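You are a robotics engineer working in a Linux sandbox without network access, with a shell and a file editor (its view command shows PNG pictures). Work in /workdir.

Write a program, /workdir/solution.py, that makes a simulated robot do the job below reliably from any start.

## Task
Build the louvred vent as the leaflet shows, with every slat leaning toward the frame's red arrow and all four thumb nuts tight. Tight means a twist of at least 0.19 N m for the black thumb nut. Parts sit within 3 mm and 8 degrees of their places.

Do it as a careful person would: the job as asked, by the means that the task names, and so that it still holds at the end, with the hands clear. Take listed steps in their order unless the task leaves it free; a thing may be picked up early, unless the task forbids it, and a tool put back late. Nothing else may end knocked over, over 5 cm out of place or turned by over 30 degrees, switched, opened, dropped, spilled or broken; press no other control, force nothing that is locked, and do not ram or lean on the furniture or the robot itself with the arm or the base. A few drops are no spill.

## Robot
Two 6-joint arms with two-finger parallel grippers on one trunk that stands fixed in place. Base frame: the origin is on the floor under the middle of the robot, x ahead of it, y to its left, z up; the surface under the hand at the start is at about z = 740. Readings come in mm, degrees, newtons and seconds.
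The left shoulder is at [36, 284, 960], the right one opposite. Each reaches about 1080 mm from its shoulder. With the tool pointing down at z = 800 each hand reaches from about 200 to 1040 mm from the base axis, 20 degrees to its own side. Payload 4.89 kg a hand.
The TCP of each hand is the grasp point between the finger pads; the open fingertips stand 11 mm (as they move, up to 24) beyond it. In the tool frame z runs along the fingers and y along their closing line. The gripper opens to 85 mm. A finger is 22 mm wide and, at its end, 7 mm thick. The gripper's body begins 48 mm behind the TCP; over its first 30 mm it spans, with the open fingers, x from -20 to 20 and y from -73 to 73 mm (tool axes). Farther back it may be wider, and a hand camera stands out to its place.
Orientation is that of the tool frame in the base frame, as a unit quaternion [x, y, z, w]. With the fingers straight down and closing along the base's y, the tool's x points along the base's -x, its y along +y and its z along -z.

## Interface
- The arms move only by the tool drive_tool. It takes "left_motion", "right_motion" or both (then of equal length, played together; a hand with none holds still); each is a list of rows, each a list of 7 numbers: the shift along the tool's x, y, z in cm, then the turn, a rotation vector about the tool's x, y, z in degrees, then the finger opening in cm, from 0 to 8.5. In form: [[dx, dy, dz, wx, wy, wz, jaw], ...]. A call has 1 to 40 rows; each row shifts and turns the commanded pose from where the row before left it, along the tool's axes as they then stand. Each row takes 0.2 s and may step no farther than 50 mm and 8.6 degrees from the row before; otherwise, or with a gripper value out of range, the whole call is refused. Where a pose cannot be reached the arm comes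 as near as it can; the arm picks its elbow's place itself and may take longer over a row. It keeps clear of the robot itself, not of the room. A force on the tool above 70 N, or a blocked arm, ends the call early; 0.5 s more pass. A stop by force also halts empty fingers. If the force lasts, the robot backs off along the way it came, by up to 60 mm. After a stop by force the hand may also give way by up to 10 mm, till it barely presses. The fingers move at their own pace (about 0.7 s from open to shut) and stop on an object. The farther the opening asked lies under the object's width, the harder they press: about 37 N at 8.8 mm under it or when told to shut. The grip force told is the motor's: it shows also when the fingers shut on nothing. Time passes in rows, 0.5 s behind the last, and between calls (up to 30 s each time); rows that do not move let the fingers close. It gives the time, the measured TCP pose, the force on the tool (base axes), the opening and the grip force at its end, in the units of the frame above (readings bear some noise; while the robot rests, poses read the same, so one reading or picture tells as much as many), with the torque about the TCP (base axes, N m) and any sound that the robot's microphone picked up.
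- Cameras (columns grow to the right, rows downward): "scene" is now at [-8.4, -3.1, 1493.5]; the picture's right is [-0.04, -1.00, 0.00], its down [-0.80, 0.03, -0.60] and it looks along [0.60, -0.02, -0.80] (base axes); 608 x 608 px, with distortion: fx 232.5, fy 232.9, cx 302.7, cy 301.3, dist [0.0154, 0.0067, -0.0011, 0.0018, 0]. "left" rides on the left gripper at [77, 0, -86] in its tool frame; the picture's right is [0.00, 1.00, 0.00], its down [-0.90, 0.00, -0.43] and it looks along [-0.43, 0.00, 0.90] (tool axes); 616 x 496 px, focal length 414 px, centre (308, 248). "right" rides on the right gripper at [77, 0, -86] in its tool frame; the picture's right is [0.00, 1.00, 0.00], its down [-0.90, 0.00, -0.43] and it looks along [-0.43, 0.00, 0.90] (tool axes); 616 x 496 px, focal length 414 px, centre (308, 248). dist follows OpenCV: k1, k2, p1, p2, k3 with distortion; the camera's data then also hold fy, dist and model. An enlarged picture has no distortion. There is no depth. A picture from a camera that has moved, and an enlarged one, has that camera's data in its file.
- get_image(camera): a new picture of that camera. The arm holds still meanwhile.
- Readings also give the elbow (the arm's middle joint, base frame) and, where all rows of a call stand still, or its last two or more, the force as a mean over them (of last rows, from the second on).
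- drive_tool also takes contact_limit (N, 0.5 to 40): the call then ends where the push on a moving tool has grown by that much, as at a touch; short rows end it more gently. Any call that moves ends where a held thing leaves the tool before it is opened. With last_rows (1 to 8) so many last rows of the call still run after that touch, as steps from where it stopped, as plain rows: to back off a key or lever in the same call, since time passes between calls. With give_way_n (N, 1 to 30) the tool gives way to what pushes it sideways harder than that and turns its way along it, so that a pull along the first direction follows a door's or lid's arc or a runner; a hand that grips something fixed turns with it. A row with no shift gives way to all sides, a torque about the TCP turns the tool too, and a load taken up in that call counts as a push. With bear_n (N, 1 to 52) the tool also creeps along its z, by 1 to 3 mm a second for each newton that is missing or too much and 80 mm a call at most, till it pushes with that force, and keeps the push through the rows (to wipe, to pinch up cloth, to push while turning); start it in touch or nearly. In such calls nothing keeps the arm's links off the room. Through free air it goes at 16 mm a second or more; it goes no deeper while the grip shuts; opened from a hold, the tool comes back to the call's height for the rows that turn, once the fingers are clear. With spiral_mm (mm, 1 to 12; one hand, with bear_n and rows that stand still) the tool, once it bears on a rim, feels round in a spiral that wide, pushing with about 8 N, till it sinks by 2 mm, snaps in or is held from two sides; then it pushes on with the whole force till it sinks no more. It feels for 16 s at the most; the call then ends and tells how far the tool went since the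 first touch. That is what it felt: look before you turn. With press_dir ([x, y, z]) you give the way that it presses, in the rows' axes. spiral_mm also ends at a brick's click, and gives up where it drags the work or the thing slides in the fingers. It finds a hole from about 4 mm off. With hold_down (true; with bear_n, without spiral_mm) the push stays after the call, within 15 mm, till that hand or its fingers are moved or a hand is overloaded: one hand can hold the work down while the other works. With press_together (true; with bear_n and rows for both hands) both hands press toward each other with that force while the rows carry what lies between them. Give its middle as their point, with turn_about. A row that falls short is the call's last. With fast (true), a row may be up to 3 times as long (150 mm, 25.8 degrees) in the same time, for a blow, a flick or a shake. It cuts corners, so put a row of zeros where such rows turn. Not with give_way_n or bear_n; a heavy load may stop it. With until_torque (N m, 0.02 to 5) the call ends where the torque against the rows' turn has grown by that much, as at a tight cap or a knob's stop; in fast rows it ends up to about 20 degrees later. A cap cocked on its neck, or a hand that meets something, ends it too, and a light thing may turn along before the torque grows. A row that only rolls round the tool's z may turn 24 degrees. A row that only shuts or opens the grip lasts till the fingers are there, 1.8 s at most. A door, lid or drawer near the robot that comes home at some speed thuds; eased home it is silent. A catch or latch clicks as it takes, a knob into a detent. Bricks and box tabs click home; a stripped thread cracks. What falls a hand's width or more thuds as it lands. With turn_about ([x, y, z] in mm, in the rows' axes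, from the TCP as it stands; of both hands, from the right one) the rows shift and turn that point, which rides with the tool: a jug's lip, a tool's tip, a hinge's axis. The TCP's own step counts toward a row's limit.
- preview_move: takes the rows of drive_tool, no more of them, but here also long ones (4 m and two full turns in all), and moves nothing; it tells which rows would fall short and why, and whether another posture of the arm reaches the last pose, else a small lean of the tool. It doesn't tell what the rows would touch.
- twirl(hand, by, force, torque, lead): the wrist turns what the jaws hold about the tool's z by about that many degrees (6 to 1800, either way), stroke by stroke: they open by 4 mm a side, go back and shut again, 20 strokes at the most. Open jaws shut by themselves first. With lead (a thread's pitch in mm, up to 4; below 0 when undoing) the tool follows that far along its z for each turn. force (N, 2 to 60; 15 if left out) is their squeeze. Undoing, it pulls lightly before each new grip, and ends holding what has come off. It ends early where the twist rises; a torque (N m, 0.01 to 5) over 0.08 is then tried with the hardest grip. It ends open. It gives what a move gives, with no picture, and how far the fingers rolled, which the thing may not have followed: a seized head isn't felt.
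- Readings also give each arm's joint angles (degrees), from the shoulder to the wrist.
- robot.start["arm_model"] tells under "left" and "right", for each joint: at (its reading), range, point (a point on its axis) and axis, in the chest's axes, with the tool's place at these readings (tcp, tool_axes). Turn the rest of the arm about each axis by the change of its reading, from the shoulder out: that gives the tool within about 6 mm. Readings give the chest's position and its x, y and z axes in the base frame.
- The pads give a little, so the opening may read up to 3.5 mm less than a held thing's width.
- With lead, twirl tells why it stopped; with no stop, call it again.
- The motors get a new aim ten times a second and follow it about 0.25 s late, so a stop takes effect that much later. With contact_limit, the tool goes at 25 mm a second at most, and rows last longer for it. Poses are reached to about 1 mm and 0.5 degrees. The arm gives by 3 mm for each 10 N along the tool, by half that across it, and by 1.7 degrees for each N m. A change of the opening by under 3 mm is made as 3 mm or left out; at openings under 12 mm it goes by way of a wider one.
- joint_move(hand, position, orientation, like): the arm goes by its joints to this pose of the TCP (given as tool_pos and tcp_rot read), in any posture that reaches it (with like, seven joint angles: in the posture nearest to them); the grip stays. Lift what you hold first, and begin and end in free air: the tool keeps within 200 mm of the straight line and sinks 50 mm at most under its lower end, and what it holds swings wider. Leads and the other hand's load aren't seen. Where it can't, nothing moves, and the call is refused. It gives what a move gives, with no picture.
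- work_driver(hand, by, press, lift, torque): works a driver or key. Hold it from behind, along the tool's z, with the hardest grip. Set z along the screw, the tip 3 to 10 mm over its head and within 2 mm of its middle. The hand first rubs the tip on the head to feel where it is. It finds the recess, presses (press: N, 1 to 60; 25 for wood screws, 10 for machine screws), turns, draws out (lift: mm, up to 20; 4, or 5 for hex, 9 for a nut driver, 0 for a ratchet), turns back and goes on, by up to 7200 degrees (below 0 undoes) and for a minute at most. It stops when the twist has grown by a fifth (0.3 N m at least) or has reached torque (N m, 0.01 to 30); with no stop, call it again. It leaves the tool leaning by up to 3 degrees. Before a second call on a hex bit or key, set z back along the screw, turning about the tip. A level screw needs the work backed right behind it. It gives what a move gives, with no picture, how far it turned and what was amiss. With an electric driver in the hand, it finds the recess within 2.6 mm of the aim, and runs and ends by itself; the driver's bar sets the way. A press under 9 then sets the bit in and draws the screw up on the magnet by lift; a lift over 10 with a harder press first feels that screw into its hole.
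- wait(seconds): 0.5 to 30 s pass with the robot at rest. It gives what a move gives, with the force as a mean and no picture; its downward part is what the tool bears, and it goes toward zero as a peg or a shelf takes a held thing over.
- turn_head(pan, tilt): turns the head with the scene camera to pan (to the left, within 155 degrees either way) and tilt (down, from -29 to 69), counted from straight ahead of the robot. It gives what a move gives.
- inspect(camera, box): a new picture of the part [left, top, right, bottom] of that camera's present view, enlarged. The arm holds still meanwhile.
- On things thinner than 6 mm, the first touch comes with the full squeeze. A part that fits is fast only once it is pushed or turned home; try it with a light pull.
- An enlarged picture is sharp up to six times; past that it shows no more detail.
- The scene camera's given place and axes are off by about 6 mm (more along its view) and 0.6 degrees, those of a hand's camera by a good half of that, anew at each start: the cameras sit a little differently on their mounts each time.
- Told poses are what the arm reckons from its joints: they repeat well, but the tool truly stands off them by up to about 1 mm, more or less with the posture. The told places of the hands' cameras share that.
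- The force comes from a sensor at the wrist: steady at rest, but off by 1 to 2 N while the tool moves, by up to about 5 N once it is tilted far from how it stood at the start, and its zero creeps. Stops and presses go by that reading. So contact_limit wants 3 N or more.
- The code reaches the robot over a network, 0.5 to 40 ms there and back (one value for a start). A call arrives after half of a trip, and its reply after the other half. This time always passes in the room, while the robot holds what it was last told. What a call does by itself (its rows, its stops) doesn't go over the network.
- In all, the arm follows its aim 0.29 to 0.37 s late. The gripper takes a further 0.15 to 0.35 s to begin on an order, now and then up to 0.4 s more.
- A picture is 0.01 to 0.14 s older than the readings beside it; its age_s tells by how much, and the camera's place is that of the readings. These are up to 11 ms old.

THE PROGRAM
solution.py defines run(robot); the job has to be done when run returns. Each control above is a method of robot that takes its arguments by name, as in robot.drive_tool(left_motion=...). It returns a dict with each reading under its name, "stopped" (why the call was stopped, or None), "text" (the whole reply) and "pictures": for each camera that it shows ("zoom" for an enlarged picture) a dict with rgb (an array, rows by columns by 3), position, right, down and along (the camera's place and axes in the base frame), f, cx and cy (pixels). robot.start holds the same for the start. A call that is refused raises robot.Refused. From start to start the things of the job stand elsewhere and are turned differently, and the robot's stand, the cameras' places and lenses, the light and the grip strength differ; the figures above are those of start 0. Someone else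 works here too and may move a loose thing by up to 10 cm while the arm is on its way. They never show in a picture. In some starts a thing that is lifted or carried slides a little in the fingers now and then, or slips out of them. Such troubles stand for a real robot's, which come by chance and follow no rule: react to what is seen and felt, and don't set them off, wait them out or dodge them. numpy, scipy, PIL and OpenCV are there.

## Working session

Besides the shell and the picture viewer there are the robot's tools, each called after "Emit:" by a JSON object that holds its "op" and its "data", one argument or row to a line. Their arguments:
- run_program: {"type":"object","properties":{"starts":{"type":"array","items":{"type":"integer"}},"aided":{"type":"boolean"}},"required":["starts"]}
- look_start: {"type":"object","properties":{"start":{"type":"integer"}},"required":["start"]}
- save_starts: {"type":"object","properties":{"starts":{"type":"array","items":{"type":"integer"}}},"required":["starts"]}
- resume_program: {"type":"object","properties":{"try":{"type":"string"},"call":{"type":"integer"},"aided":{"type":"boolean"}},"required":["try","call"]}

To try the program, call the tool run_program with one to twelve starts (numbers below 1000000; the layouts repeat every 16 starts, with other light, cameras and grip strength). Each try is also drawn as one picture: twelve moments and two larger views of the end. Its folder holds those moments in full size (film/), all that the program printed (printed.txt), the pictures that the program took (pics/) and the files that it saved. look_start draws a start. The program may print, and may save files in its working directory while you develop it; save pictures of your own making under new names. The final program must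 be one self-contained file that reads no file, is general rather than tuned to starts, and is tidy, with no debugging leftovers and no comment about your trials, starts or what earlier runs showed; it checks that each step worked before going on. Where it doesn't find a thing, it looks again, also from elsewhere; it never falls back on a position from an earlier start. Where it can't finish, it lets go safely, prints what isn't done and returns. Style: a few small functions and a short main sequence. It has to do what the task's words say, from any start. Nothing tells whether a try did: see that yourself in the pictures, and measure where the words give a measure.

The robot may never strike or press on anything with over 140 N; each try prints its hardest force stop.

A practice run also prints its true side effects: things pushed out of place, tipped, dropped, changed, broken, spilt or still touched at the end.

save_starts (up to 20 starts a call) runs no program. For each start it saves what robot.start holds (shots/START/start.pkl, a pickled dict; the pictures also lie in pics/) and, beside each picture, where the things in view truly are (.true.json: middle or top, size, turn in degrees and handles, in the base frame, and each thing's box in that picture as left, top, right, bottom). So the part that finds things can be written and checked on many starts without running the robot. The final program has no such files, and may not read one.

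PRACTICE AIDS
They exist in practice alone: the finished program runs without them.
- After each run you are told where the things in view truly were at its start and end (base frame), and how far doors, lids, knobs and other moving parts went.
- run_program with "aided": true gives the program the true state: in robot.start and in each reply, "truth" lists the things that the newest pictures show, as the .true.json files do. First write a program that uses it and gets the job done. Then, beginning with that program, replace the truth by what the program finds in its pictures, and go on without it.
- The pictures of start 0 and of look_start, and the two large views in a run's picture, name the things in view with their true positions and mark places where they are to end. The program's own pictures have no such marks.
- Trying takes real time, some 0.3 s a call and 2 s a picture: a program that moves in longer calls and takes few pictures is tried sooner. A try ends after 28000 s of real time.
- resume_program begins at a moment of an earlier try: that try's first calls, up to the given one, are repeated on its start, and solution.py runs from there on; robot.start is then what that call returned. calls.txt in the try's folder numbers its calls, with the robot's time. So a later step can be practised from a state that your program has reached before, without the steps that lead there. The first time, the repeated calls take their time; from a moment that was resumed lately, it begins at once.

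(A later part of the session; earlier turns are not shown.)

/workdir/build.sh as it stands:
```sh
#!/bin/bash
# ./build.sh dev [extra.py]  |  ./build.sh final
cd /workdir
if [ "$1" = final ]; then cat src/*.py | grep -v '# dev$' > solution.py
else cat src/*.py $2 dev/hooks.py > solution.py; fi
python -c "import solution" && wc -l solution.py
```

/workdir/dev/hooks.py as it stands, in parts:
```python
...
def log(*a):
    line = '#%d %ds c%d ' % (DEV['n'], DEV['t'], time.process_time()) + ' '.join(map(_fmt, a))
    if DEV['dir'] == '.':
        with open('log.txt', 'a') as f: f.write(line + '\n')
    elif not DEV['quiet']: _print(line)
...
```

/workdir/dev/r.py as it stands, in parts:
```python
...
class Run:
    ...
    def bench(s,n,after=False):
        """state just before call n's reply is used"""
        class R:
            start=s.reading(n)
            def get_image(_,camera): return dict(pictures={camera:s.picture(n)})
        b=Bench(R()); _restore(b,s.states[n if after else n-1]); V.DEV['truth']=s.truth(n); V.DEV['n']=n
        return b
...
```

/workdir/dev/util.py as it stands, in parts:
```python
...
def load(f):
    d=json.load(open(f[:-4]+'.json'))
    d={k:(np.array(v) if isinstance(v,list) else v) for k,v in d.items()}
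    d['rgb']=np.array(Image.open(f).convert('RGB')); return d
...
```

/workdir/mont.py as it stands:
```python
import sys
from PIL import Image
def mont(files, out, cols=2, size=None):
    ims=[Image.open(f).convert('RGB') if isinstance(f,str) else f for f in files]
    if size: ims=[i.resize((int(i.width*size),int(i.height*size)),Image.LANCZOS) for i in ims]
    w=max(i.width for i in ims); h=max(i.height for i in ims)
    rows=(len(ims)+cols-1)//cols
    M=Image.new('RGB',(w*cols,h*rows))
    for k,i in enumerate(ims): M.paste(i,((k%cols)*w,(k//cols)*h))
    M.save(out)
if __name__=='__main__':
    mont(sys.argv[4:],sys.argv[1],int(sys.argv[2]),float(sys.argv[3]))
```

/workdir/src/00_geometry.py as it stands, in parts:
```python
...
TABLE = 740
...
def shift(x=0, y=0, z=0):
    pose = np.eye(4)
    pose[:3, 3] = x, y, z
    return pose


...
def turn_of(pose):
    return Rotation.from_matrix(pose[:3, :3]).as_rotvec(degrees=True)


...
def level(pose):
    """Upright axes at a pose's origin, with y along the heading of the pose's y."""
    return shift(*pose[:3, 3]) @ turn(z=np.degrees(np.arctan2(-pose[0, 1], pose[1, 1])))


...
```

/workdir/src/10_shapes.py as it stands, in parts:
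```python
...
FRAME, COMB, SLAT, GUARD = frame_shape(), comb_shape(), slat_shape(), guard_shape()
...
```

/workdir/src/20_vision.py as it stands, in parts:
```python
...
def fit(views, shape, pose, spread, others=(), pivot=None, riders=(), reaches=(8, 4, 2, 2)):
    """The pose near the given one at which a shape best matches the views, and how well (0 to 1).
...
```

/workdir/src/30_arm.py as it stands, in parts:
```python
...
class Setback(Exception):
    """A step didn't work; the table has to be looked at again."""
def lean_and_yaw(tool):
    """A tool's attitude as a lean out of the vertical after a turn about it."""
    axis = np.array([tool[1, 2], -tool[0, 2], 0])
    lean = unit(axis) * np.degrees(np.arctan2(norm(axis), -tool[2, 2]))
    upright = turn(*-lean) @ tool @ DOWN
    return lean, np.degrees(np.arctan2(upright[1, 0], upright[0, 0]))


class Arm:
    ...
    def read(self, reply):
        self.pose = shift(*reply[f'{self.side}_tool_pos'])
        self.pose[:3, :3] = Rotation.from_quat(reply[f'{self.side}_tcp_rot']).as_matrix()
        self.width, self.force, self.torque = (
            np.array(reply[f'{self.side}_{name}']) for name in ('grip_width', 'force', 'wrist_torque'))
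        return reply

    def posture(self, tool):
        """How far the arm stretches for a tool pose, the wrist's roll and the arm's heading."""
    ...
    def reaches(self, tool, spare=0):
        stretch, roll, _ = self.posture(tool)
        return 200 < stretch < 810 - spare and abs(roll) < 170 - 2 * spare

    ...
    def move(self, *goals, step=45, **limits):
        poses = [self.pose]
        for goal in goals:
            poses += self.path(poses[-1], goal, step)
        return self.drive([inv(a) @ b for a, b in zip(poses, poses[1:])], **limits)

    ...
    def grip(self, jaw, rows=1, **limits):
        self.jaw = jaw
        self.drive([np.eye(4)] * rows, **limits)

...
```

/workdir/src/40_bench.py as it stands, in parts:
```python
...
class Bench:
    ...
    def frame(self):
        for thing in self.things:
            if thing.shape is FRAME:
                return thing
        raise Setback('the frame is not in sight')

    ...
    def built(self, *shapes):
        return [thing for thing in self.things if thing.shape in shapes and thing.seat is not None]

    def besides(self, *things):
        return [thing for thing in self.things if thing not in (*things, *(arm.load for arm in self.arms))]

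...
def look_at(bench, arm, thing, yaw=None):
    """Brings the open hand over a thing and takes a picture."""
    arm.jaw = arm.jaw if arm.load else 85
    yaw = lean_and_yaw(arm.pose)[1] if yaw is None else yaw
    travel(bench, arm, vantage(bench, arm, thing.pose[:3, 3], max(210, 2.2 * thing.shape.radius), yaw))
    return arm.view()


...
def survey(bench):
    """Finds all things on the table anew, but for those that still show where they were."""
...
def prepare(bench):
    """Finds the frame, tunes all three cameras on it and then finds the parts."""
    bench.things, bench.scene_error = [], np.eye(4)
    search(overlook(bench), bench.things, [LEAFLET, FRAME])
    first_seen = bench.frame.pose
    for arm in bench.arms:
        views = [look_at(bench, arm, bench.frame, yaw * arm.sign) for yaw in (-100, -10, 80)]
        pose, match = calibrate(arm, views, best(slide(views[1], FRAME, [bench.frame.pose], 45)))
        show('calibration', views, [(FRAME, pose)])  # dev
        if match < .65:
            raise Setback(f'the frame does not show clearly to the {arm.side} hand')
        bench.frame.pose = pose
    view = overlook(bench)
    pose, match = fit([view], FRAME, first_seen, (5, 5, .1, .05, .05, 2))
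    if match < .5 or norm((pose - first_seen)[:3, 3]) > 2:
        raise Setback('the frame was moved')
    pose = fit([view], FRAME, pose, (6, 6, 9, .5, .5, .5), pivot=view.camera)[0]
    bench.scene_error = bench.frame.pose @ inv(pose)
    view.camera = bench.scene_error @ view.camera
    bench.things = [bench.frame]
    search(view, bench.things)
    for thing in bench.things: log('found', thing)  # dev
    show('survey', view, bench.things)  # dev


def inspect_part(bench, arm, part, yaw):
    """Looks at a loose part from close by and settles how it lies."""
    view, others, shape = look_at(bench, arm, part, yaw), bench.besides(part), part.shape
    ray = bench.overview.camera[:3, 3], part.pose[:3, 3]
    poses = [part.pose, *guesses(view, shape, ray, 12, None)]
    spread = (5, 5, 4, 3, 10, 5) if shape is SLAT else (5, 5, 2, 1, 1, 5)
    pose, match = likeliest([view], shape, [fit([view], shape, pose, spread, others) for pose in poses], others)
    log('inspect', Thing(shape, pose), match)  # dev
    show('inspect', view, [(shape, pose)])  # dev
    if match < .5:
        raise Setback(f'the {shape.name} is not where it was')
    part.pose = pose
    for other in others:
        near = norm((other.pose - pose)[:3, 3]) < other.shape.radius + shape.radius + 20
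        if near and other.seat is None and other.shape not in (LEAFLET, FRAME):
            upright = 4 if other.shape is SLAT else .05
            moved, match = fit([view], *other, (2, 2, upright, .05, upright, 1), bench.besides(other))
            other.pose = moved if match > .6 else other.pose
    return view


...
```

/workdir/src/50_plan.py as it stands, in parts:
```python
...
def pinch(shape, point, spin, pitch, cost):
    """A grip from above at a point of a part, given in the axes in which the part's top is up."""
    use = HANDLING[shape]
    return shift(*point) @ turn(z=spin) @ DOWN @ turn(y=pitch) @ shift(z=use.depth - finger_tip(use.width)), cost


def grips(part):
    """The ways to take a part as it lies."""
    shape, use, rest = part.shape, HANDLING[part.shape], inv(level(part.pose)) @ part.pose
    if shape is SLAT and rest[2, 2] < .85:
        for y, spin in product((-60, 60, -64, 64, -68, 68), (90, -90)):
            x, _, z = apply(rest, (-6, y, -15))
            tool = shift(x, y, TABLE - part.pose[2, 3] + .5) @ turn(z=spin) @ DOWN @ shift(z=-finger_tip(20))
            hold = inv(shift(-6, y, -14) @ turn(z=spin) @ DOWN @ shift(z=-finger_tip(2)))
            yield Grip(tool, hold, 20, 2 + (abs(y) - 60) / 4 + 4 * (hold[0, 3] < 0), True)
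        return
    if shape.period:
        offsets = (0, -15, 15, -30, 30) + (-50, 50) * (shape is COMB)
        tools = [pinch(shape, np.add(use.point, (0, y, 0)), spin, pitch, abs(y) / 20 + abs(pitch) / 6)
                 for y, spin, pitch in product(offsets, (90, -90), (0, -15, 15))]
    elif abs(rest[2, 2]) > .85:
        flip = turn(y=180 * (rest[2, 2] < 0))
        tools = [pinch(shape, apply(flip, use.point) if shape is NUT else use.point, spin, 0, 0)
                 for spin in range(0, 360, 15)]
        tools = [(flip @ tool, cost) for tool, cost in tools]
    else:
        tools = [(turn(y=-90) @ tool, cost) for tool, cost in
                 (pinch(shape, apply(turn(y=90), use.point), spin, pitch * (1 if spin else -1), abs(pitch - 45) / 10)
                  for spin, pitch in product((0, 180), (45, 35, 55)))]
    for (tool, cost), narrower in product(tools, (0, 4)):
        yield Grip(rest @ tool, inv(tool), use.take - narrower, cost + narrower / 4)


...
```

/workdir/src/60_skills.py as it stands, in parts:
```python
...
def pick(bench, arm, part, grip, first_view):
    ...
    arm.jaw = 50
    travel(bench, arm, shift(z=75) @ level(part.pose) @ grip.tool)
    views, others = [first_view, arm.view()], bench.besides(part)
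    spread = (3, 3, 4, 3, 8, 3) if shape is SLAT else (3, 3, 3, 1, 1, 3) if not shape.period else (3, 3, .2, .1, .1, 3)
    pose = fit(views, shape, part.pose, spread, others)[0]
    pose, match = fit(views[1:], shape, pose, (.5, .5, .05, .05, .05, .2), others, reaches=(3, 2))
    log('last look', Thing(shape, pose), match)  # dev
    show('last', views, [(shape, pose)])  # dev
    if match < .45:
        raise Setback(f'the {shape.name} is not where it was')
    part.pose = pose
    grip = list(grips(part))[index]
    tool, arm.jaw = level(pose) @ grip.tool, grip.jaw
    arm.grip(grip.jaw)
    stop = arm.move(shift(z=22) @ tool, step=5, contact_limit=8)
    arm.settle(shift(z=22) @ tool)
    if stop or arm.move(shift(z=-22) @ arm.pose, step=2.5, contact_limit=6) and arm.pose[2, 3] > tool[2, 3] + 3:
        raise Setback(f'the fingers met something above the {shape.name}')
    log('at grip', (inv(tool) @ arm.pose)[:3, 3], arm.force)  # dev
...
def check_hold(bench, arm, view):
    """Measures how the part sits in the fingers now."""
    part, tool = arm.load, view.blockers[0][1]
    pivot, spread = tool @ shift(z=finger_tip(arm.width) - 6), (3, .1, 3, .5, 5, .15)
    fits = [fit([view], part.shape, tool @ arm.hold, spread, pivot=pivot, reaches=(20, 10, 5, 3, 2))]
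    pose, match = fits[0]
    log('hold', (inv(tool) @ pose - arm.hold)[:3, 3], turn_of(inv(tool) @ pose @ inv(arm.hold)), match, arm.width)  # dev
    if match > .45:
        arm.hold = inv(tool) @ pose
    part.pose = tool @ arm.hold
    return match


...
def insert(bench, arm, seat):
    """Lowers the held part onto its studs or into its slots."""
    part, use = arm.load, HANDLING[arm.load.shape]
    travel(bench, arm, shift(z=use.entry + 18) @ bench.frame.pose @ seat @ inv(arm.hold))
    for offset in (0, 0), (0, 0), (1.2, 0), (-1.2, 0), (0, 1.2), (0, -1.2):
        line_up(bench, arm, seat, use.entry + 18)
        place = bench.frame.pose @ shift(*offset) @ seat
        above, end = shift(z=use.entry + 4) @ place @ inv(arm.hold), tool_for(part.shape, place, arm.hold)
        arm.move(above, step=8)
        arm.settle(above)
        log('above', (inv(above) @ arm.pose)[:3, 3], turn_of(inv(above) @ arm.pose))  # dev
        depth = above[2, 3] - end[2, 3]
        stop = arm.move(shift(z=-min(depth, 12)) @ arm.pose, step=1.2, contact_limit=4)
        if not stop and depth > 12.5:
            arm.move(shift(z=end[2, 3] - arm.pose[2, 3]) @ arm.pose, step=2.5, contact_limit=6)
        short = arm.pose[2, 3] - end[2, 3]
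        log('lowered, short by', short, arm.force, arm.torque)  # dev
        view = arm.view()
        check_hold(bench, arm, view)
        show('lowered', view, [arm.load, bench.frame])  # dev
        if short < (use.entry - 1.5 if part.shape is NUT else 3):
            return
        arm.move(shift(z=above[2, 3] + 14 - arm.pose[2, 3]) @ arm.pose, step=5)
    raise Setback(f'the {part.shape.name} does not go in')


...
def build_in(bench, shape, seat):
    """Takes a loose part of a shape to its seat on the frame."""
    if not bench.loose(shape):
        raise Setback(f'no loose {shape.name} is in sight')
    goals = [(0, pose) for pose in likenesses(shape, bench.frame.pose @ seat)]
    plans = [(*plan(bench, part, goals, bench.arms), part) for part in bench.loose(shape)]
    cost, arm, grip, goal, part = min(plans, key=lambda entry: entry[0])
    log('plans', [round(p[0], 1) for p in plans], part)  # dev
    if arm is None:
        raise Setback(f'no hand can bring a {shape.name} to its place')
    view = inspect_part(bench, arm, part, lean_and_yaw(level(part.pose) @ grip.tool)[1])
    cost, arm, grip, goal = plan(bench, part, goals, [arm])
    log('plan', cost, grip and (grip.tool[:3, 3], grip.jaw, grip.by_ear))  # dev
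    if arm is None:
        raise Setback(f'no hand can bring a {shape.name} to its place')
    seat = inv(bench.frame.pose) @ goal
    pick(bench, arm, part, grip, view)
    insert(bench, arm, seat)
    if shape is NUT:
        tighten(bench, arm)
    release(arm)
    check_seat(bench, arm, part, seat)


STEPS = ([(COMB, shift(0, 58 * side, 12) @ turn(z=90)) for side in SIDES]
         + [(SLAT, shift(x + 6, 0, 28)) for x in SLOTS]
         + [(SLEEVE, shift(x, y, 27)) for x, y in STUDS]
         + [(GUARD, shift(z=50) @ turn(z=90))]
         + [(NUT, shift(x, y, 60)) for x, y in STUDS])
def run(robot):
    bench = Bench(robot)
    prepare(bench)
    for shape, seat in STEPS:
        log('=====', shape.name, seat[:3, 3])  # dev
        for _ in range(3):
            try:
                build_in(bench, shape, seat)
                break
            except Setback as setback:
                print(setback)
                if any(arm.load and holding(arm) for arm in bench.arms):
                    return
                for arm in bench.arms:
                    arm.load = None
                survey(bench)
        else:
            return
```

View /workdir/tmp/top24.png

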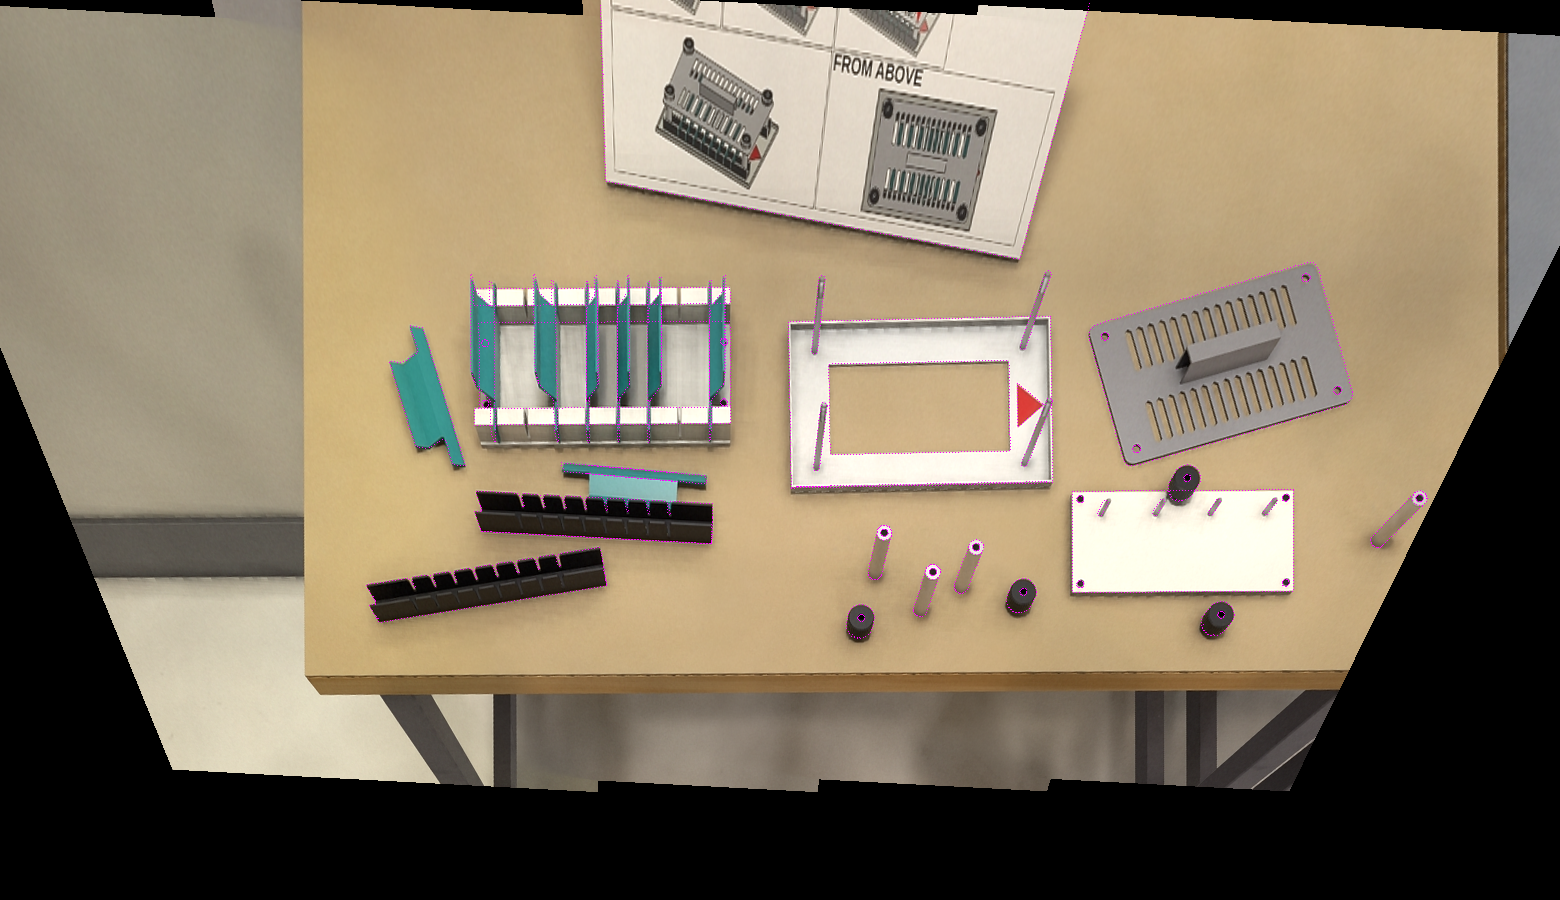

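```bash
cd /workdir && python mont.py tmp/a.png 3 1 runs/013_start1/v0036_inspect.jpg runs/013_start1/v0045_lineup.jpg runs/013_start1/v0052_lowered.jpg runs/013_start1/v0056_seat.jpg runs/013_start1/v0058_inspect.jpg runs/013_start4/v0036_inspect.jpg
```

```text
(no output)
```

View /workdir/tmp/a.png

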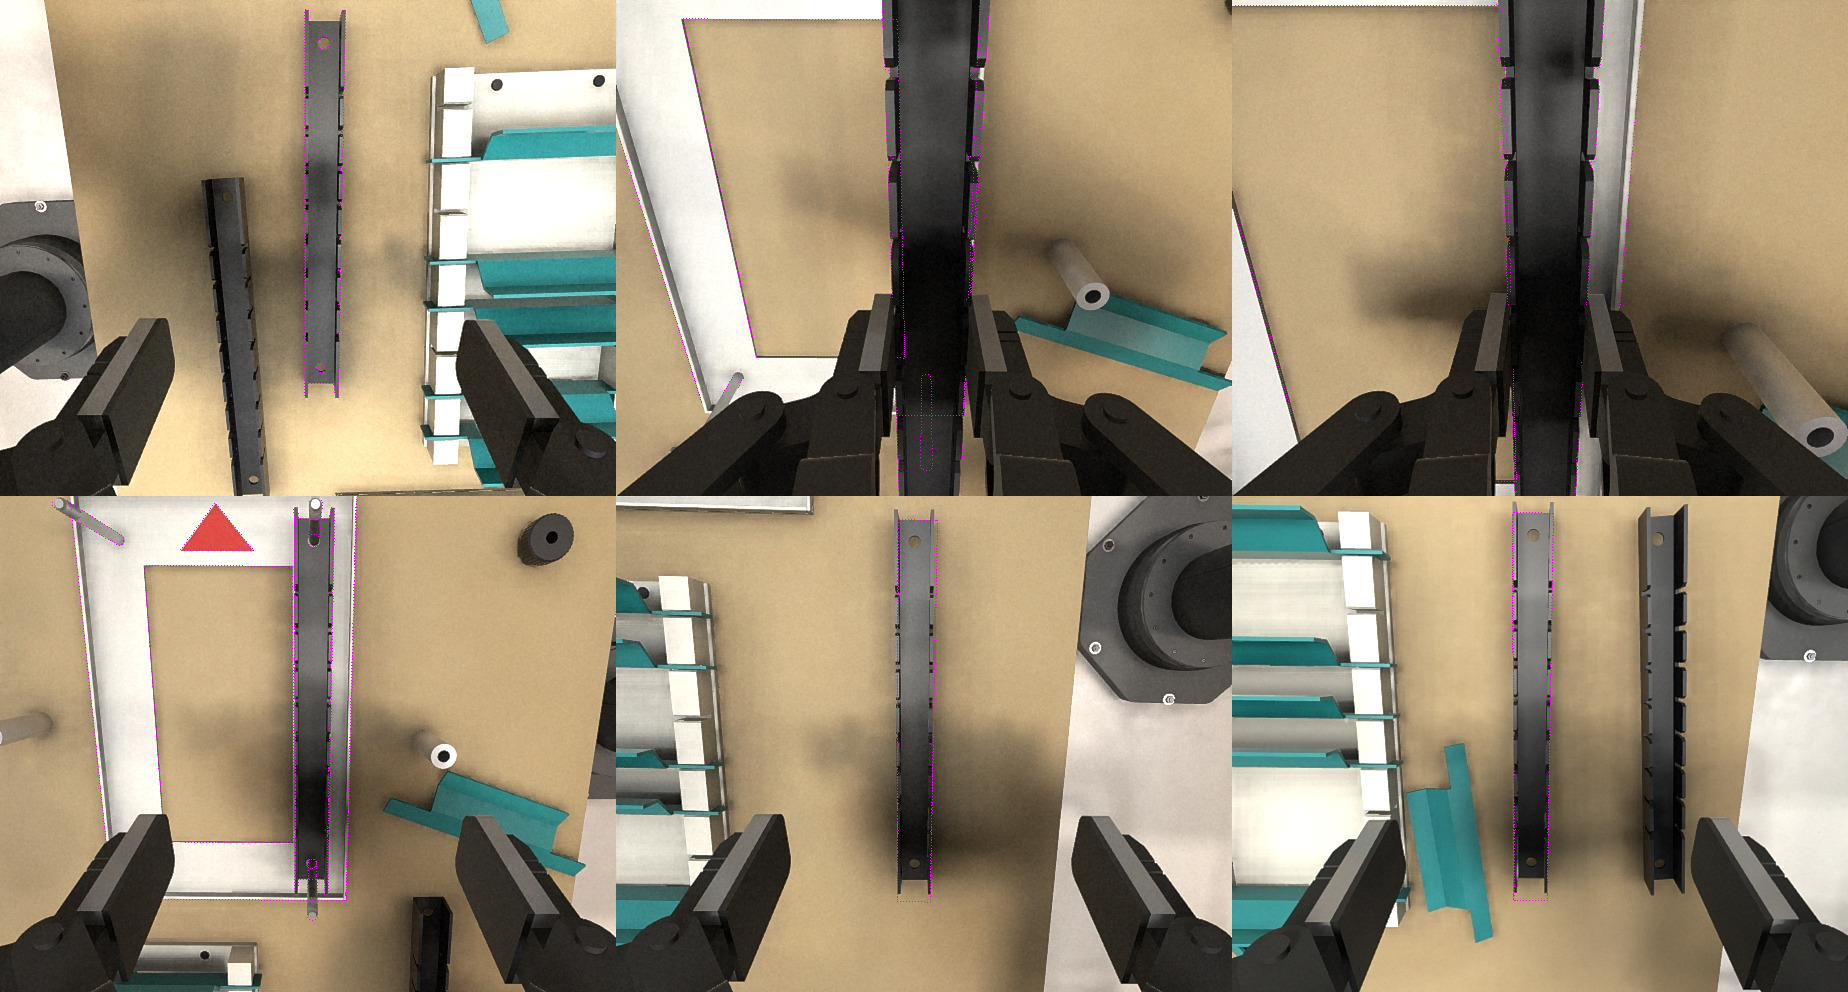

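```bash
cd /workdir && python - <<'E'
def sub(f,a,b):
    s=open(f).read(); assert a in s,(f,a); open(f,'w').write(s.replace(a,b))
sub('src/30_arm.py',"return 200 < stretch < 810 - spare and abs(roll) < 170 - 2 * spare","return 200 < stretch < 810 - spare and abs(roll) < 170 - 2 * spare and tool[2, 2] < -.5")
f='src/40_bench.py'
sub(f,"""    first_seen = bench.frame.pose
""","""    first_seen = bench.frame.pose
    bench.frame.pose = shift(z=TABLE - first_seen[2, 3]) @ level(first_seen)
""")
sub(f,"[bench.frame.pose], 45)","[bench.frame.pose], 60)")
sub(f,"""    pose, match = fit([view], FRAME, first_seen, (5, 5, .1, .05, .05, 2))
    if match < .5 or norm((pose - first_seen)[:3, 3]) > 2:
        raise Setback('the frame was moved')
    pose = fit([view], FRAME, pose, (6, 6, 9, .5, .5, .5), pivot=view.camera)[0]
""","""    pose, match = fit([view], FRAME, first_seen, (5, 5, 3, .2, .2, 2))
    if match < .6:
        raise Setback('the frame was moved')
""")
sub(f,"look_at(bench, arm, part, yaw), bench.besides(part), part.shape","look_at(bench, arm, part, yaw), bench.besides(part), part.shape")
sub(f,"""    if match < .5:
        raise Setback(f'the {shape.name} is not where it was')""","""    if match < .45:
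        raise Setback(f'the {shape.name} is not where it was')""")
f='src/50_plan.py'
sub(f,"""        offsets = (0, -15, 15, -30, 30) + (-50, 50) * (shape is COMB)
        tools = [pinch(shape, np.add(use.point, (0, y, 0)), spin, pitch, abs(y) / 20 + abs(pitch) / 6)
                 for y, spin, pitch in product(offsets, (90, -90), (0, -15, 15))]
""","""        if rest[2, 2] < .85:
            return
        ahead = 42 * (shape is COMB)
        tools = [pinch(shape, np.add(use.point, (0, y - ahead * spin / 90, 0)), spin, pitch, abs(y) / 20 + abs(pitch) / 6)
                 for y, spin, pitch in product((0, -15, 15, -30, 30), (90, -90), (0, -15, 15))]
""")
f='src/60_skills.py'
sub(f,"""    view = inspect_part(bench, arm, part, lean_and_yaw(level(part.pose) @ grip.tool)[1])
""","""    tool = level(part.pose) @ grip.tool
    view = inspect_part(bench, arm, part, lean_and_yaw(tool)[1] - 80 * np.sign(arm.posture(tool)[1]))
""")
sub(f,"""    fits = [fit([view], part.shape, tool @ arm.hold, spread, pivot=pivot, reaches=(20, 10, 5, 3, 2))]
    pose, match = fits[0]
    log('hold', (inv(tool) @ pose - arm.hold)[:3, 3], turn_of(inv(tool) @ pose @ inv(arm.hold)), match, arm.width)  # dev
""","""    fits = [fit([view], part.shape, tool @ arm.hold, (.5, .05, .02, .02, .02, .05), pivot=pivot, reaches=(5, 3, 2)),
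            fit([view], part.shape, tool @ arm.hold, spread, pivot=pivot, reaches=(20, 10, 5, 3, 2))]
    for pose, match in fits: log('hold', (inv(tool) @ pose - arm.hold)[:3, 3], turn_of(inv(tool) @ pose @ inv(arm.hold)), match, arm.width)  # dev
    pose, match = fits[int(fits[1][1] > fits[0][1] + .1)]
""")
sub(f,"""        if match < .45:
            raise Setback('the frame is not where it was')
""","""        if match < .45 and arm.load.shape is not GUARD:
            raise Setback('the frame is not where it was')
""")
sub(f,"""        stop = arm.move(shift(z=-min(depth, 12)) @ arm.pose, step=1.2, contact_limit=4)
        if not stop and depth > 12.5:
            arm.move(shift(z=end[2, 3] - arm.pose[2, 3]) @ arm.pose, step=2.5, contact_limit=6)
""","""        stop = arm.move(shift(z=-10) @ arm.pose, step=1.2, contact_limit=4)
        if not stop and depth > 20:
            stop = arm.move(shift(z=end[2, 3] + 5 - arm.pose[2, 3]) @ arm.pose, step=4, contact_limit=6)
        if not stop:
            stop = arm.move(shift(z=end[2, 3] - 5 - arm.pose[2, 3]) @ arm.pose, step=1, contact_limit=4)
""")
sub(f,"""    for shape, seat in STEPS:
        log('=====', shape.name, seat[:3, 3])  # dev
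""","""    for shape, seat in STEPS:
        log('=====', shape.name, seat[:3, 3])  # dev
        if shape is SLAT and not bench.built(SLAT):
            bench.things = [thing for thing in bench.things if thing.shape is not SLAT]
            survey(bench)
""")
E
./build.sh dev
```

```text
1224 solution.py
```

Emit:
{"op": "run_program", "data": {
  "starts": [1,4],
  "aided": true
}}

```text
start 1: the program ran to its end; ended at 242 s after 159 calls; force stops 0; side effects: vent blade is still touched; picture: runs/014_start1/film.png
truly, at the start (base frame, mm): vent frame middle [725.0, -80.0, 771.0], turned -90.0 degrees; slotted comb middle [582.0, 168.0, 750.0], turned -89.0 degrees; slotted comb middle [640.0, 257.0, 750.0], turned -92.0 degrees; louvre slat middle [730.0, 431.0, 744.0], turned 23.0 degrees; louvre slat middle [775.0, 297.0, 769.0], turned 90.0 degrees; louvre slat middle [909.0, 334.0, 744.0], turned 165.0 degrees; louvre slat middle [775.0, 223.0, 769.0], turned -90.0 degrees; louvre slat middle [775.0, 193.0, 769.0], turned -90.0 degrees; louvre slat middle [544.0, -9.0, 744.0], turned -109.0 degrees; louvre slat middle [775.0, 133.0, 769.0], turned -90.0 degrees; louvre slat middle [775.0, 103.0, 769.0], turned -90.0 degrees; spacer sleeve middle [901.0, -124.0, 763.0], turned -18.0 degrees; spacer sleeve middle [845.0, -73.0, 763.0], turned 29.0 degrees; spacer sleeve middle [558.0, -556.0, 763.0], turned 111.0 degrees; spacer sleeve middle [595.0, -63.0, 763.0], turned -132.0 degrees; finger guard middle [880.0, -445.0, 751.0], turned 161.0 degrees
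truly, at the end (base frame, mm): vent frame middle [725.0, -80.0, 771.0], turned -90.0 degrees; slotted comb middle [783.0, -81.0, 752.0], turned -90.0 degrees; slotted comb middle [668.0, -81.0, 752.0], turned 90.0 degrees; louvre slat middle [723.0, -14.0, 795.0], turned -90.0 degrees; louvre slat middle [775.0, 223.0, 769.0], turned -90.0 degrees; louvre slat middle [775.0, 193.0, 769.0], turned -90.0 degrees; louvre slat middle [544.0, -9.0, 744.0], turned -109.0 degrees; louvre slat middle [775.0, 133.0, 769.0], turned -90.0 degrees; louvre slat middle [775.0, 103.0, 769.0], turned -90.0 degrees; spacer sleeve middle [901.0, -124.0, 763.0], turned -18.0 degrees; spacer sleeve middle [558.0, -556.0, 763.0], turned 111.0 degrees; spacer sleeve middle [595.0, -63.0, 763.0], turned -132.0 degrees; finger guard middle [880.0, -445.0, 751.0], turned 161.0 degrees; black thumb nut middle [833.0, -292.0, 748.0], turned 163.0 degrees; black thumb nut middle [534.0, -182.0, 748.0], turned 76.0 degrees; black thumb nut middle [527.0, -464.0, 748.0], turned -51.0 degrees
#159 the slat does not go in

start 4: the program ran to its end; ended at 81 s after 70 calls; force stops 0; side effects: none; picture: runs/014_start4/film.png
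truly, at the start (base frame, mm): vent frame middle [601.0, -26.0, 771.0], turned 81.0 degrees; slotted comb middle [541.0, 250.0, 750.0], turned 95.0 degrees; slotted comb middle [622.0, 249.0, 750.0], turned -90.0 degrees; louvre slat middle [775.0, 377.0, 769.0], turned 90.0 degrees; louvre slat middle [788.0, 466.0, 744.0], turned -148.0 degrees; louvre slat middle [678.0, 343.0, 744.0], turned 7.0 degrees; louvre slat middle [775.0, 273.0, 769.0], turned -90.0 degrees; louvre slat middle [775.0, 243.0, 769.0], turned -90.0 degrees; louvre slat middle [775.0, 213.0, 769.0], turned -90.0 degrees; louvre slat middle [793.0, 67.0, 744.0], turned 135.0 degrees; louvre slat middle [775.0, 153.0, 769.0], turned -90.0 degrees; spacer sleeve middle [525.0, -216.0, 763.0], turned 16.0 degrees; spacer sleeve middle [516.0, -308.0, 763.0], turned 22.0 degrees; spacer sleeve middle [681.0, -342.0, 763.0], turned 71.0 degrees; spacer sleeve middle [826.0, -102.0, 763.0], turned 15.0 degrees; finger guard middle [787.0, -325.0, 751.0], turned -92.0 degrees
truly, at the end (base frame, mm): vent frame middle [601.0, -26.0, 771.0], turned 81.0 degrees; slotted comb middle [541.0, 250.0, 750.0], turned 95.0 degrees; slotted comb middle [622.0, 249.0, 750.0], turned -90.0 degrees; louvre slat middle [775.0, 377.0, 769.0], turned 90.0 degrees; louvre slat middle [788.0, 466.0, 744.0], turned -148.0 degrees; louvre slat middle [678.0, 343.0, 744.0], turned 7.0 degrees; louvre slat middle [775.0, 273.0, 769.0], turned -90.0 degrees; louvre slat middle [775.0, 243.0, 769.0], turned -90.0 degrees; louvre slat middle [775.0, 213.0, 769.0], turned -90.0 degrees; louvre slat middle [793.0, 67.0, 744.0], turned 135.0 degrees; louvre slat middle [775.0, 153.0, 769.0], turned -90.0 degrees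; spacer sleeve middle [525.0, -216.0, 763.0], turned 16.0 degrees; spacer sleeve middle [516.0, -308.0, 763.0], turned 22.0 degrees; spacer sleeve middle [681.0, -342.0, 763.0], turned 71.0 degrees; spacer sleeve middle [826.0, -102.0, 763.0], turned 15.0 degrees; finger guard middle [787.0, -325.0, 751.0], turned -92.0 degrees
#36 no hand can bring a comb to its place
#48 no hand can bring a comb to its place
#60 no hand can bring a comb to its place
```

```bash
cd /workdir && grep -v found runs/014_start1/log.txt | cut -c1-190 | sed 's/stopped in row.*hand): //' | head -90; grep -v found runs/014_start4/log.txt | cut -c1-190 | head -8; ls runs/014_start1/*.jpg | xargs -n1 basename | tr '\n' ' '
```

```text
#17 21s c3 calibrated left [-1.88 -0.64 -1.11  0.06 -0.18 -0.28  6.13 -1.29  0.01 -0.    0.   -0.56] 0.91
#24 37s c3 calibrated right [-1.02 -0.51 -0.82  0.1   0.09  0.03  0.44  0.01  0.03  0.    0.   -0.04] 0.93
#34 42s c15 ===== comb [  0. -58.  12.]
#34 42s c15 plans [0.20 0.20] comb [638.9 256.6 750. ] yaw 177.9 tilt 0.0 pitch 0.0 m0.93 (true [1.1 0.4 0. ] y-92 t0)
#36 57s c16 inspect comb [639.4 257.2 749.1] yaw 177.9 tilt -0.1 pitch 0.0 (true [ 0.6 -0.2  0.9] y-92 t0) 0.63
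#36 57s c16 plan 0.21 [[ -0.03 -42.01  21.04] 34 False]
#38 62s c16 last look comb [639.3 256.6 749.1] yaw 177.9 tilt -0.1 pitch -0.0 (true [0.7 0.4 0.9] y-92 t0) 0.73
#41 69s c17 at grip [-0.22  0.44 -0.75] [0.  0.  0.6]
#42 71s c17 gripped 21.8 [ 0.5 -0.1  0.5]
#45 79s c17 hold [0.33 0.01 0.  ] [-0.  0. -0.] 0.43 21.8
#45 79s c17 hold [0.06 0.22 2.83] [-0.21  2.23 -0.38] 0.57 21.8
#45 79s c17 frame [-0.2   0.58 -0.01] [ 0.    0.   -0.02] 0.87
#50 84s c17 above [0.46 0.39 0.5 ] [ 0.28 -0.2   0.03]
#51 87s c17 stopped [ 666.7 -121.8  831.2] [-0.2  0.1  0.8] 21.8 the force on the tool changed by as much as was asked; the c
#51 87s c17 lowered, short by 56.18 [-0.2  0.1  0.8] [0.19 0.05 0.03]
#52 87s c17 hold [-0.14 -0.    0.  ] [-0.    0.   -0.02] 0.55 21.8
#52 87s c17 hold [ 0.15 -0.11  2.44] [0.31 4.67 0.21] 0.85 21.8
#54 89s c18 hold [0. 0. 0.] [ 0. -0.  0.] 0.83 21.8
#54 89s c18 hold [-0.   -0.01  0.03] [ 0.03 -0.07  0.  ] 0.83 21.8
#54 89s c18 frame [ 0.31 -0.4  -0.  ] [ 0.   -0.    0.01] 0.88
#59 94s c18 above [-0.32 -0.01 -0.56] [ 0.   -0.15 -0.04]
#62 102s c18 stopped [ 667.6 -124.1  773.2] [ 0.  -0.5 -0.3] 21.8 the force on the tool changed by as much as was asked; the c
#62 102s c18 lowered, short by -0.71 [ 0.  -0.5 -0.3] [-0.05  0.01  0.  ]
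#63 102s c18 hold [-0.05 -0.02  0.  ] [0.   0.   0.03] 0.83 21.8
#63 102s c18 hold [-0.03 -0.06  0.15] [0.09 0.11 0.05] 0.83 21.8
#67 108s c18 frame [ 0.15 -0.19 -0.03] [0.   0.   0.06] 0.86
#67 108s c18 seat comb [0.4  0.66 1.96] [ 0.21 -0.22  0.06] 0.82 comb [667.6 -79.1 754. ] yaw 0.2 tilt -0.2 pitch 0.2 (true [ 0.4 -1.9 -2. ] y90 t0)
#67 108s c18 ===== comb [ 0. 58. 12.]
#67 108s c18 plans [0.20] comb [581.7 168.5 750. ] yaw 0.9 tilt 0.0 pitch 0.0 m0.92 (true [ 0.3 -0.5  0. ] y-89 t0)
#69 112s c19 inspect comb [581.4 168.7 749.1] yaw 1.1 tilt 0.1 pitch -0.0 (true [ 0.6 -0.7  0.9] y-89 t0) 0.57
#69 112s c19 plan 0.21 [[  0.05 -42.    21.06] 34 False]
#71 117s c20 last look comb [581.3 168.7 749.1] yaw 1.1 tilt 0.1 pitch -0.0 (true [ 0.7 -0.7  0.9] y-89 t0) 0.75
#74 124s c20 at grip [-0.06  0.82  0.08] [-0.1 -0.7  0.5]
#75 125s c20 gripped 21.8 [-0.2 -0.4  0.7]
#78 131s c20 hold [-0.21 -0.01  0.  ] [0.   0.   0.08] 0.80 21.8
#78 131s c20 hold [ 0.64  0.   -0.01] [-0.35 -5.06 -0.25] 0.63 21.8
#78 131s c20 frame [ 0.14  0.28 -0.01] [0.   0.   0.05] 0.81
#81 134s c20 above [0.17 0.2  0.06] [0.08 0.09 0.06]
#84 142s c20 stopped [ 783.4 -121.3  772.3] [-0.3 -0.9 -0.1] 21.8 the force on the tool changed by as much as was asked; the 
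#84 142s c20 lowered, short by -0.66 [-0.3 -0.9 -0.1] [-0.01 -0.02 -0.02]
#85 142s c20 hold [-0.01 -0.03  0.  ] [0.   0.   0.05] 0.77 21.8
#85 142s c20 hold [-0.05 -0.1   0.45] [0.   0.34 0.12] 0.79 21.8
#89 148s c21 frame [ 0.32 -0.04 -0.02] [ 0.   -0.    0.01] 0.78
#89 148s c21 seat comb [0.02 0.87 0.53] [ 0.15 -0.38 -0.14] 0.81 comb [783.7 -78.4 752.5] yaw 0.0 tilt -0.4 pitch 0.2 (true [-0.7 -1.6 -0.5] y-90 t0)
#89 148s c21 ===== slat [-66.45   0.    28.  ]
#99 153s c27 survey [[leaflet 1] [frame 1] [guard 1] [pin plate 1] [rack 1] [comb 0] [slat 8] [nut 4] [sleeve 4]]
#99 153s c27 plans [2.50 2.50 2.50 0.10 0.00 0.00 0.00 0.00] slat [786.1 301.1 758. ] yaw 90.0 tilt 5.6 pitch -0.0 m0.81 (true [-11.1  -4.1  11. ] y90 t3)
#101 163s c27 inspect slat [774.8 298.3 769.4] yaw 90.1 tilt -0.3 pitch 0.0 (true [ 0.2 -1.3 -0.4] y90 t3) 0.74
#101 163s c28 plan 0.00 [[ 5.82 -0.01 34.12] 14 False]
#103 168s c28 last look slat [775.3 297.2 769. ] yaw 90.0 tilt 3.4 pitch 0.1 (true [-0.3 -0.2 -0. ] y90 t3) 0.86
#106 175s c28 at grip [ 0.47 -0.61 -0.16] [-0.1 -0.7  1.2]
#107 176s c28 gripped 2.0 [-0.1 -0.2  1.1]
#110 184s c28 hold [ 0.01 -0.02 -0.  ] [ 0.    0.   -0.01] 0.55 2.0
#110 184s c28 hold [ 0.54 -0.09 -2.89] [ 0.37 -2.01  0.03] 0.79 2.0
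#110 184s c28 frame [-0.47 -0.38 -0.03] [ 0.   -0.   -0.01] 0.62
#112 186s c28 hold [ 0.  0. -0.] [0. 0. 0.] 0.80 2.0
#112 186s c28 hold [ 0.14  0.01 -0.64] [ 0.04 -0.33  0.03] 0.80 2.0
#112 186s c29 frame [-0.16  0.08 -0.02] [-0.    0.   -0.05] 0.65
#116 190s c29 above [ 0.15  0.01 -0.09] [-0.1  -0.07 -0.11]
#118 194s c29 stopped [724.4 -19.  804.3] [0.3 0.4 2. ] 2.0 the force on the tool changed by as much as was asked; the c
#118 194s c29 lowered, short by 5.00 [0.3 0.4 2. ] [ 0.2   0.18 -0.02]
#119 194s c29 hold [-0.04 -0.   -0.  ] [ 0. -0. -0.] 0.39 2.0
#119 194s c29 hold [ 1.44 -0.08 -3.89] [0.41 2.19 0.06] 0.75 2.0
#121 196s c29 hold [0.04 0.02 0.  ] [-0.   -0.    0.01] 0.56 2.0
#121 196s c29 hold [-0.97  0.05  1.88] [-0.24 -2.5   0.01] 0.79 2.0
#121 196s c29 frame [-0.08 -0.31 -0.02] [-0.  0.  0.] 0.65
#124 200s c29 above [-0.33  0.14  0.36] [-0.04 -0.04  0.2 ]
#126 204s c29 stopped [724.  -19.8 804.5] [0.2 0.8 2.5] 2.0 the force on the tool changed by as much as was asked; the c
#126 204s c29 lowered, short by 7.23 [0.2 0.8 2.5] [0.2  0.17 0.  ]
#127 204s c29 hold [-0.1  -0.01 -0.  ] [ 0.  0. -0.] 0.50 2.0
#127 204s c29 hold [ 0.9  -0.06 -2.51] [0.33 2.2  0.  ] 0.75 2.0
#129 206s c29 hold [0.11 0.01 0.  ] [-0.   -0.    0.01] 0.49 2.0
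#129 206s c29 hold [-0.91  0.06  2.43] [-0.28 -2.48 -0.  ] 0.79 2.0
#129 206s c30 frame [-0.1   0.23 -0.02] [-0.    0.   -0.04] 0.67
#132 209s c30 above [ 0.17 -0.2  -0.02] [-0.1  -0.1   0.28]
#134 213s c30 stopped [723.  -19.6 804.4] [0.7 0.7 2.7] 2.0 the force on the tool changed by as much as was asked; the c
#134 213s c30 lowered, short by 7.23 [0.7 0.7 2.7] [ 0.24  0.23 -0.02]
#135 213s c30 hold [-0.08 -0.   -0.  ] [ 0.  0. -0.] 0.46 2.0
#135 213s c30 hold [ 1.01 -0.07 -2.72] [0.37 2.36 0.01] 0.75 2.0
#137 214s c30 hold [0.09 0.   0.  ] [-0. -0.  0.] 0.44 2.0
#137 214s c30 hold [-1.15  0.06  2.84] [-0.31 -2.71 -0.  ] 0.79 2.0
#137 214s c30 frame [ 0.12 -0.14 -0.02] [-0.    0.    0.03] 0.69
#140 218s c30 above [0.19 0.58 0.39] [-0.16 -0.1   0.08]
#142 222s c30 stopped [723.2 -19.1 803.9] [-0.2  0.1  0.9] 2.0 the force on the tool changed by as much as was asked; the c
#142 222s c30 lowered, short by 6.63 [-0.2  0.1  0.9] [ 0.05  0.03 -0.03]
#143 222s c30 hold [-0.04 -0.01 -0.  ] [ 0.    0.   -0.01] 0.77 2.0
#143 222s c30 hold [ 0.05  0.   -0.29] [ 0.08  0.38 -0.01] 0.77 2.0
#145 224s c30 hold [0.05 0.03 0.  ] [-0.   -0.    0.02] 0.74 2.0
#145 224s c30 hold [-0.31  0.05  1.16] [-0.17 -0.38  0.  ] 0.80 2.0
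#145 224s c30 frame [-0.03 -0.08 -0.02] [-0.  0. -0.] 0.71
#17 20s c3 calibrated left [-1.64 -2.04  0.58 -0.3  -0.23  0.44 -2.02  1.95  0.02 -0.   -0.   -0.24] 0.91
#24 36s c3 calibrated right [-3.22  1.75  2.99 -0.31  0.14  0.06 -3.14 -5.55  0.15 -0.   -0.    0.11] 0.90
#34 41s c15 ===== comb [  0. -58.  12.]
#34 41s c15 plans [0.20 0.20] comb [621.5 249.3 750. ] yaw 0.2 tilt -0.0 pitch -0.0 m0.94 (true [ 0.5 -0.3  0. ] y-90 t0)
#36 55s c16 inspect comb [621.  252.3 746.2] yaw 0.1 tilt 176.1 pitch 0.1 (true [ 1.  -3.3  3.8] y-90 t0) 0.71
#36 55s c17 plan inf None
#36 55s c17 PRINT no hand can bring a comb to its place
#46 61s c19 survey [[leaflet 1] [frame 1] [guard 1] [pin plate 1] [rack 1] [comb 2] [slat 8] [nut 4] [sleeve 4]]
v0017_calibration.jpg v0024_calibration.jpg v0034_survey.jpg v0036_inspect.jpg v0038_last.jpg v0045_lineup.jpg v0052_lowered.jpg v0054_lineup.jpg v0063_lowered.jpg v0067_seat.jpg v0069_inspect.jpg v0071_last.jpg v0078_lineup.jpg v0085_lowered.jpg v0089_seat.jpg v0099_survey.jpg v0101_inspect.jpg v0103_last.jpg v0110_lineup.jpg v0112_lineup.jpg v0119_lowered.jpg v0121_lineup.jpg v0127_lowered.jpg v0129_lineup.jpg v0135_lowered.jpg v0137_lineup.jpg v0143_lowered.jpg v0145_lineup.jpg v0151_lowered.jpg v0153_lineup.jpg v0158_lowered.jpg 
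```

```bash
cd /workdir/runs && python ../mont.py ../tmp/a.png 3 1 014_start1/v0045_lineup.jpg 014_start1/v0054_lineup.jpg 014_start1/v0089_seat.jpg 014_start1/v0112_lineup.jpg 014_start1/v0119_lowered.jpg 014_start4/v0036_inspect.jpg
```

```text
(no output)
```

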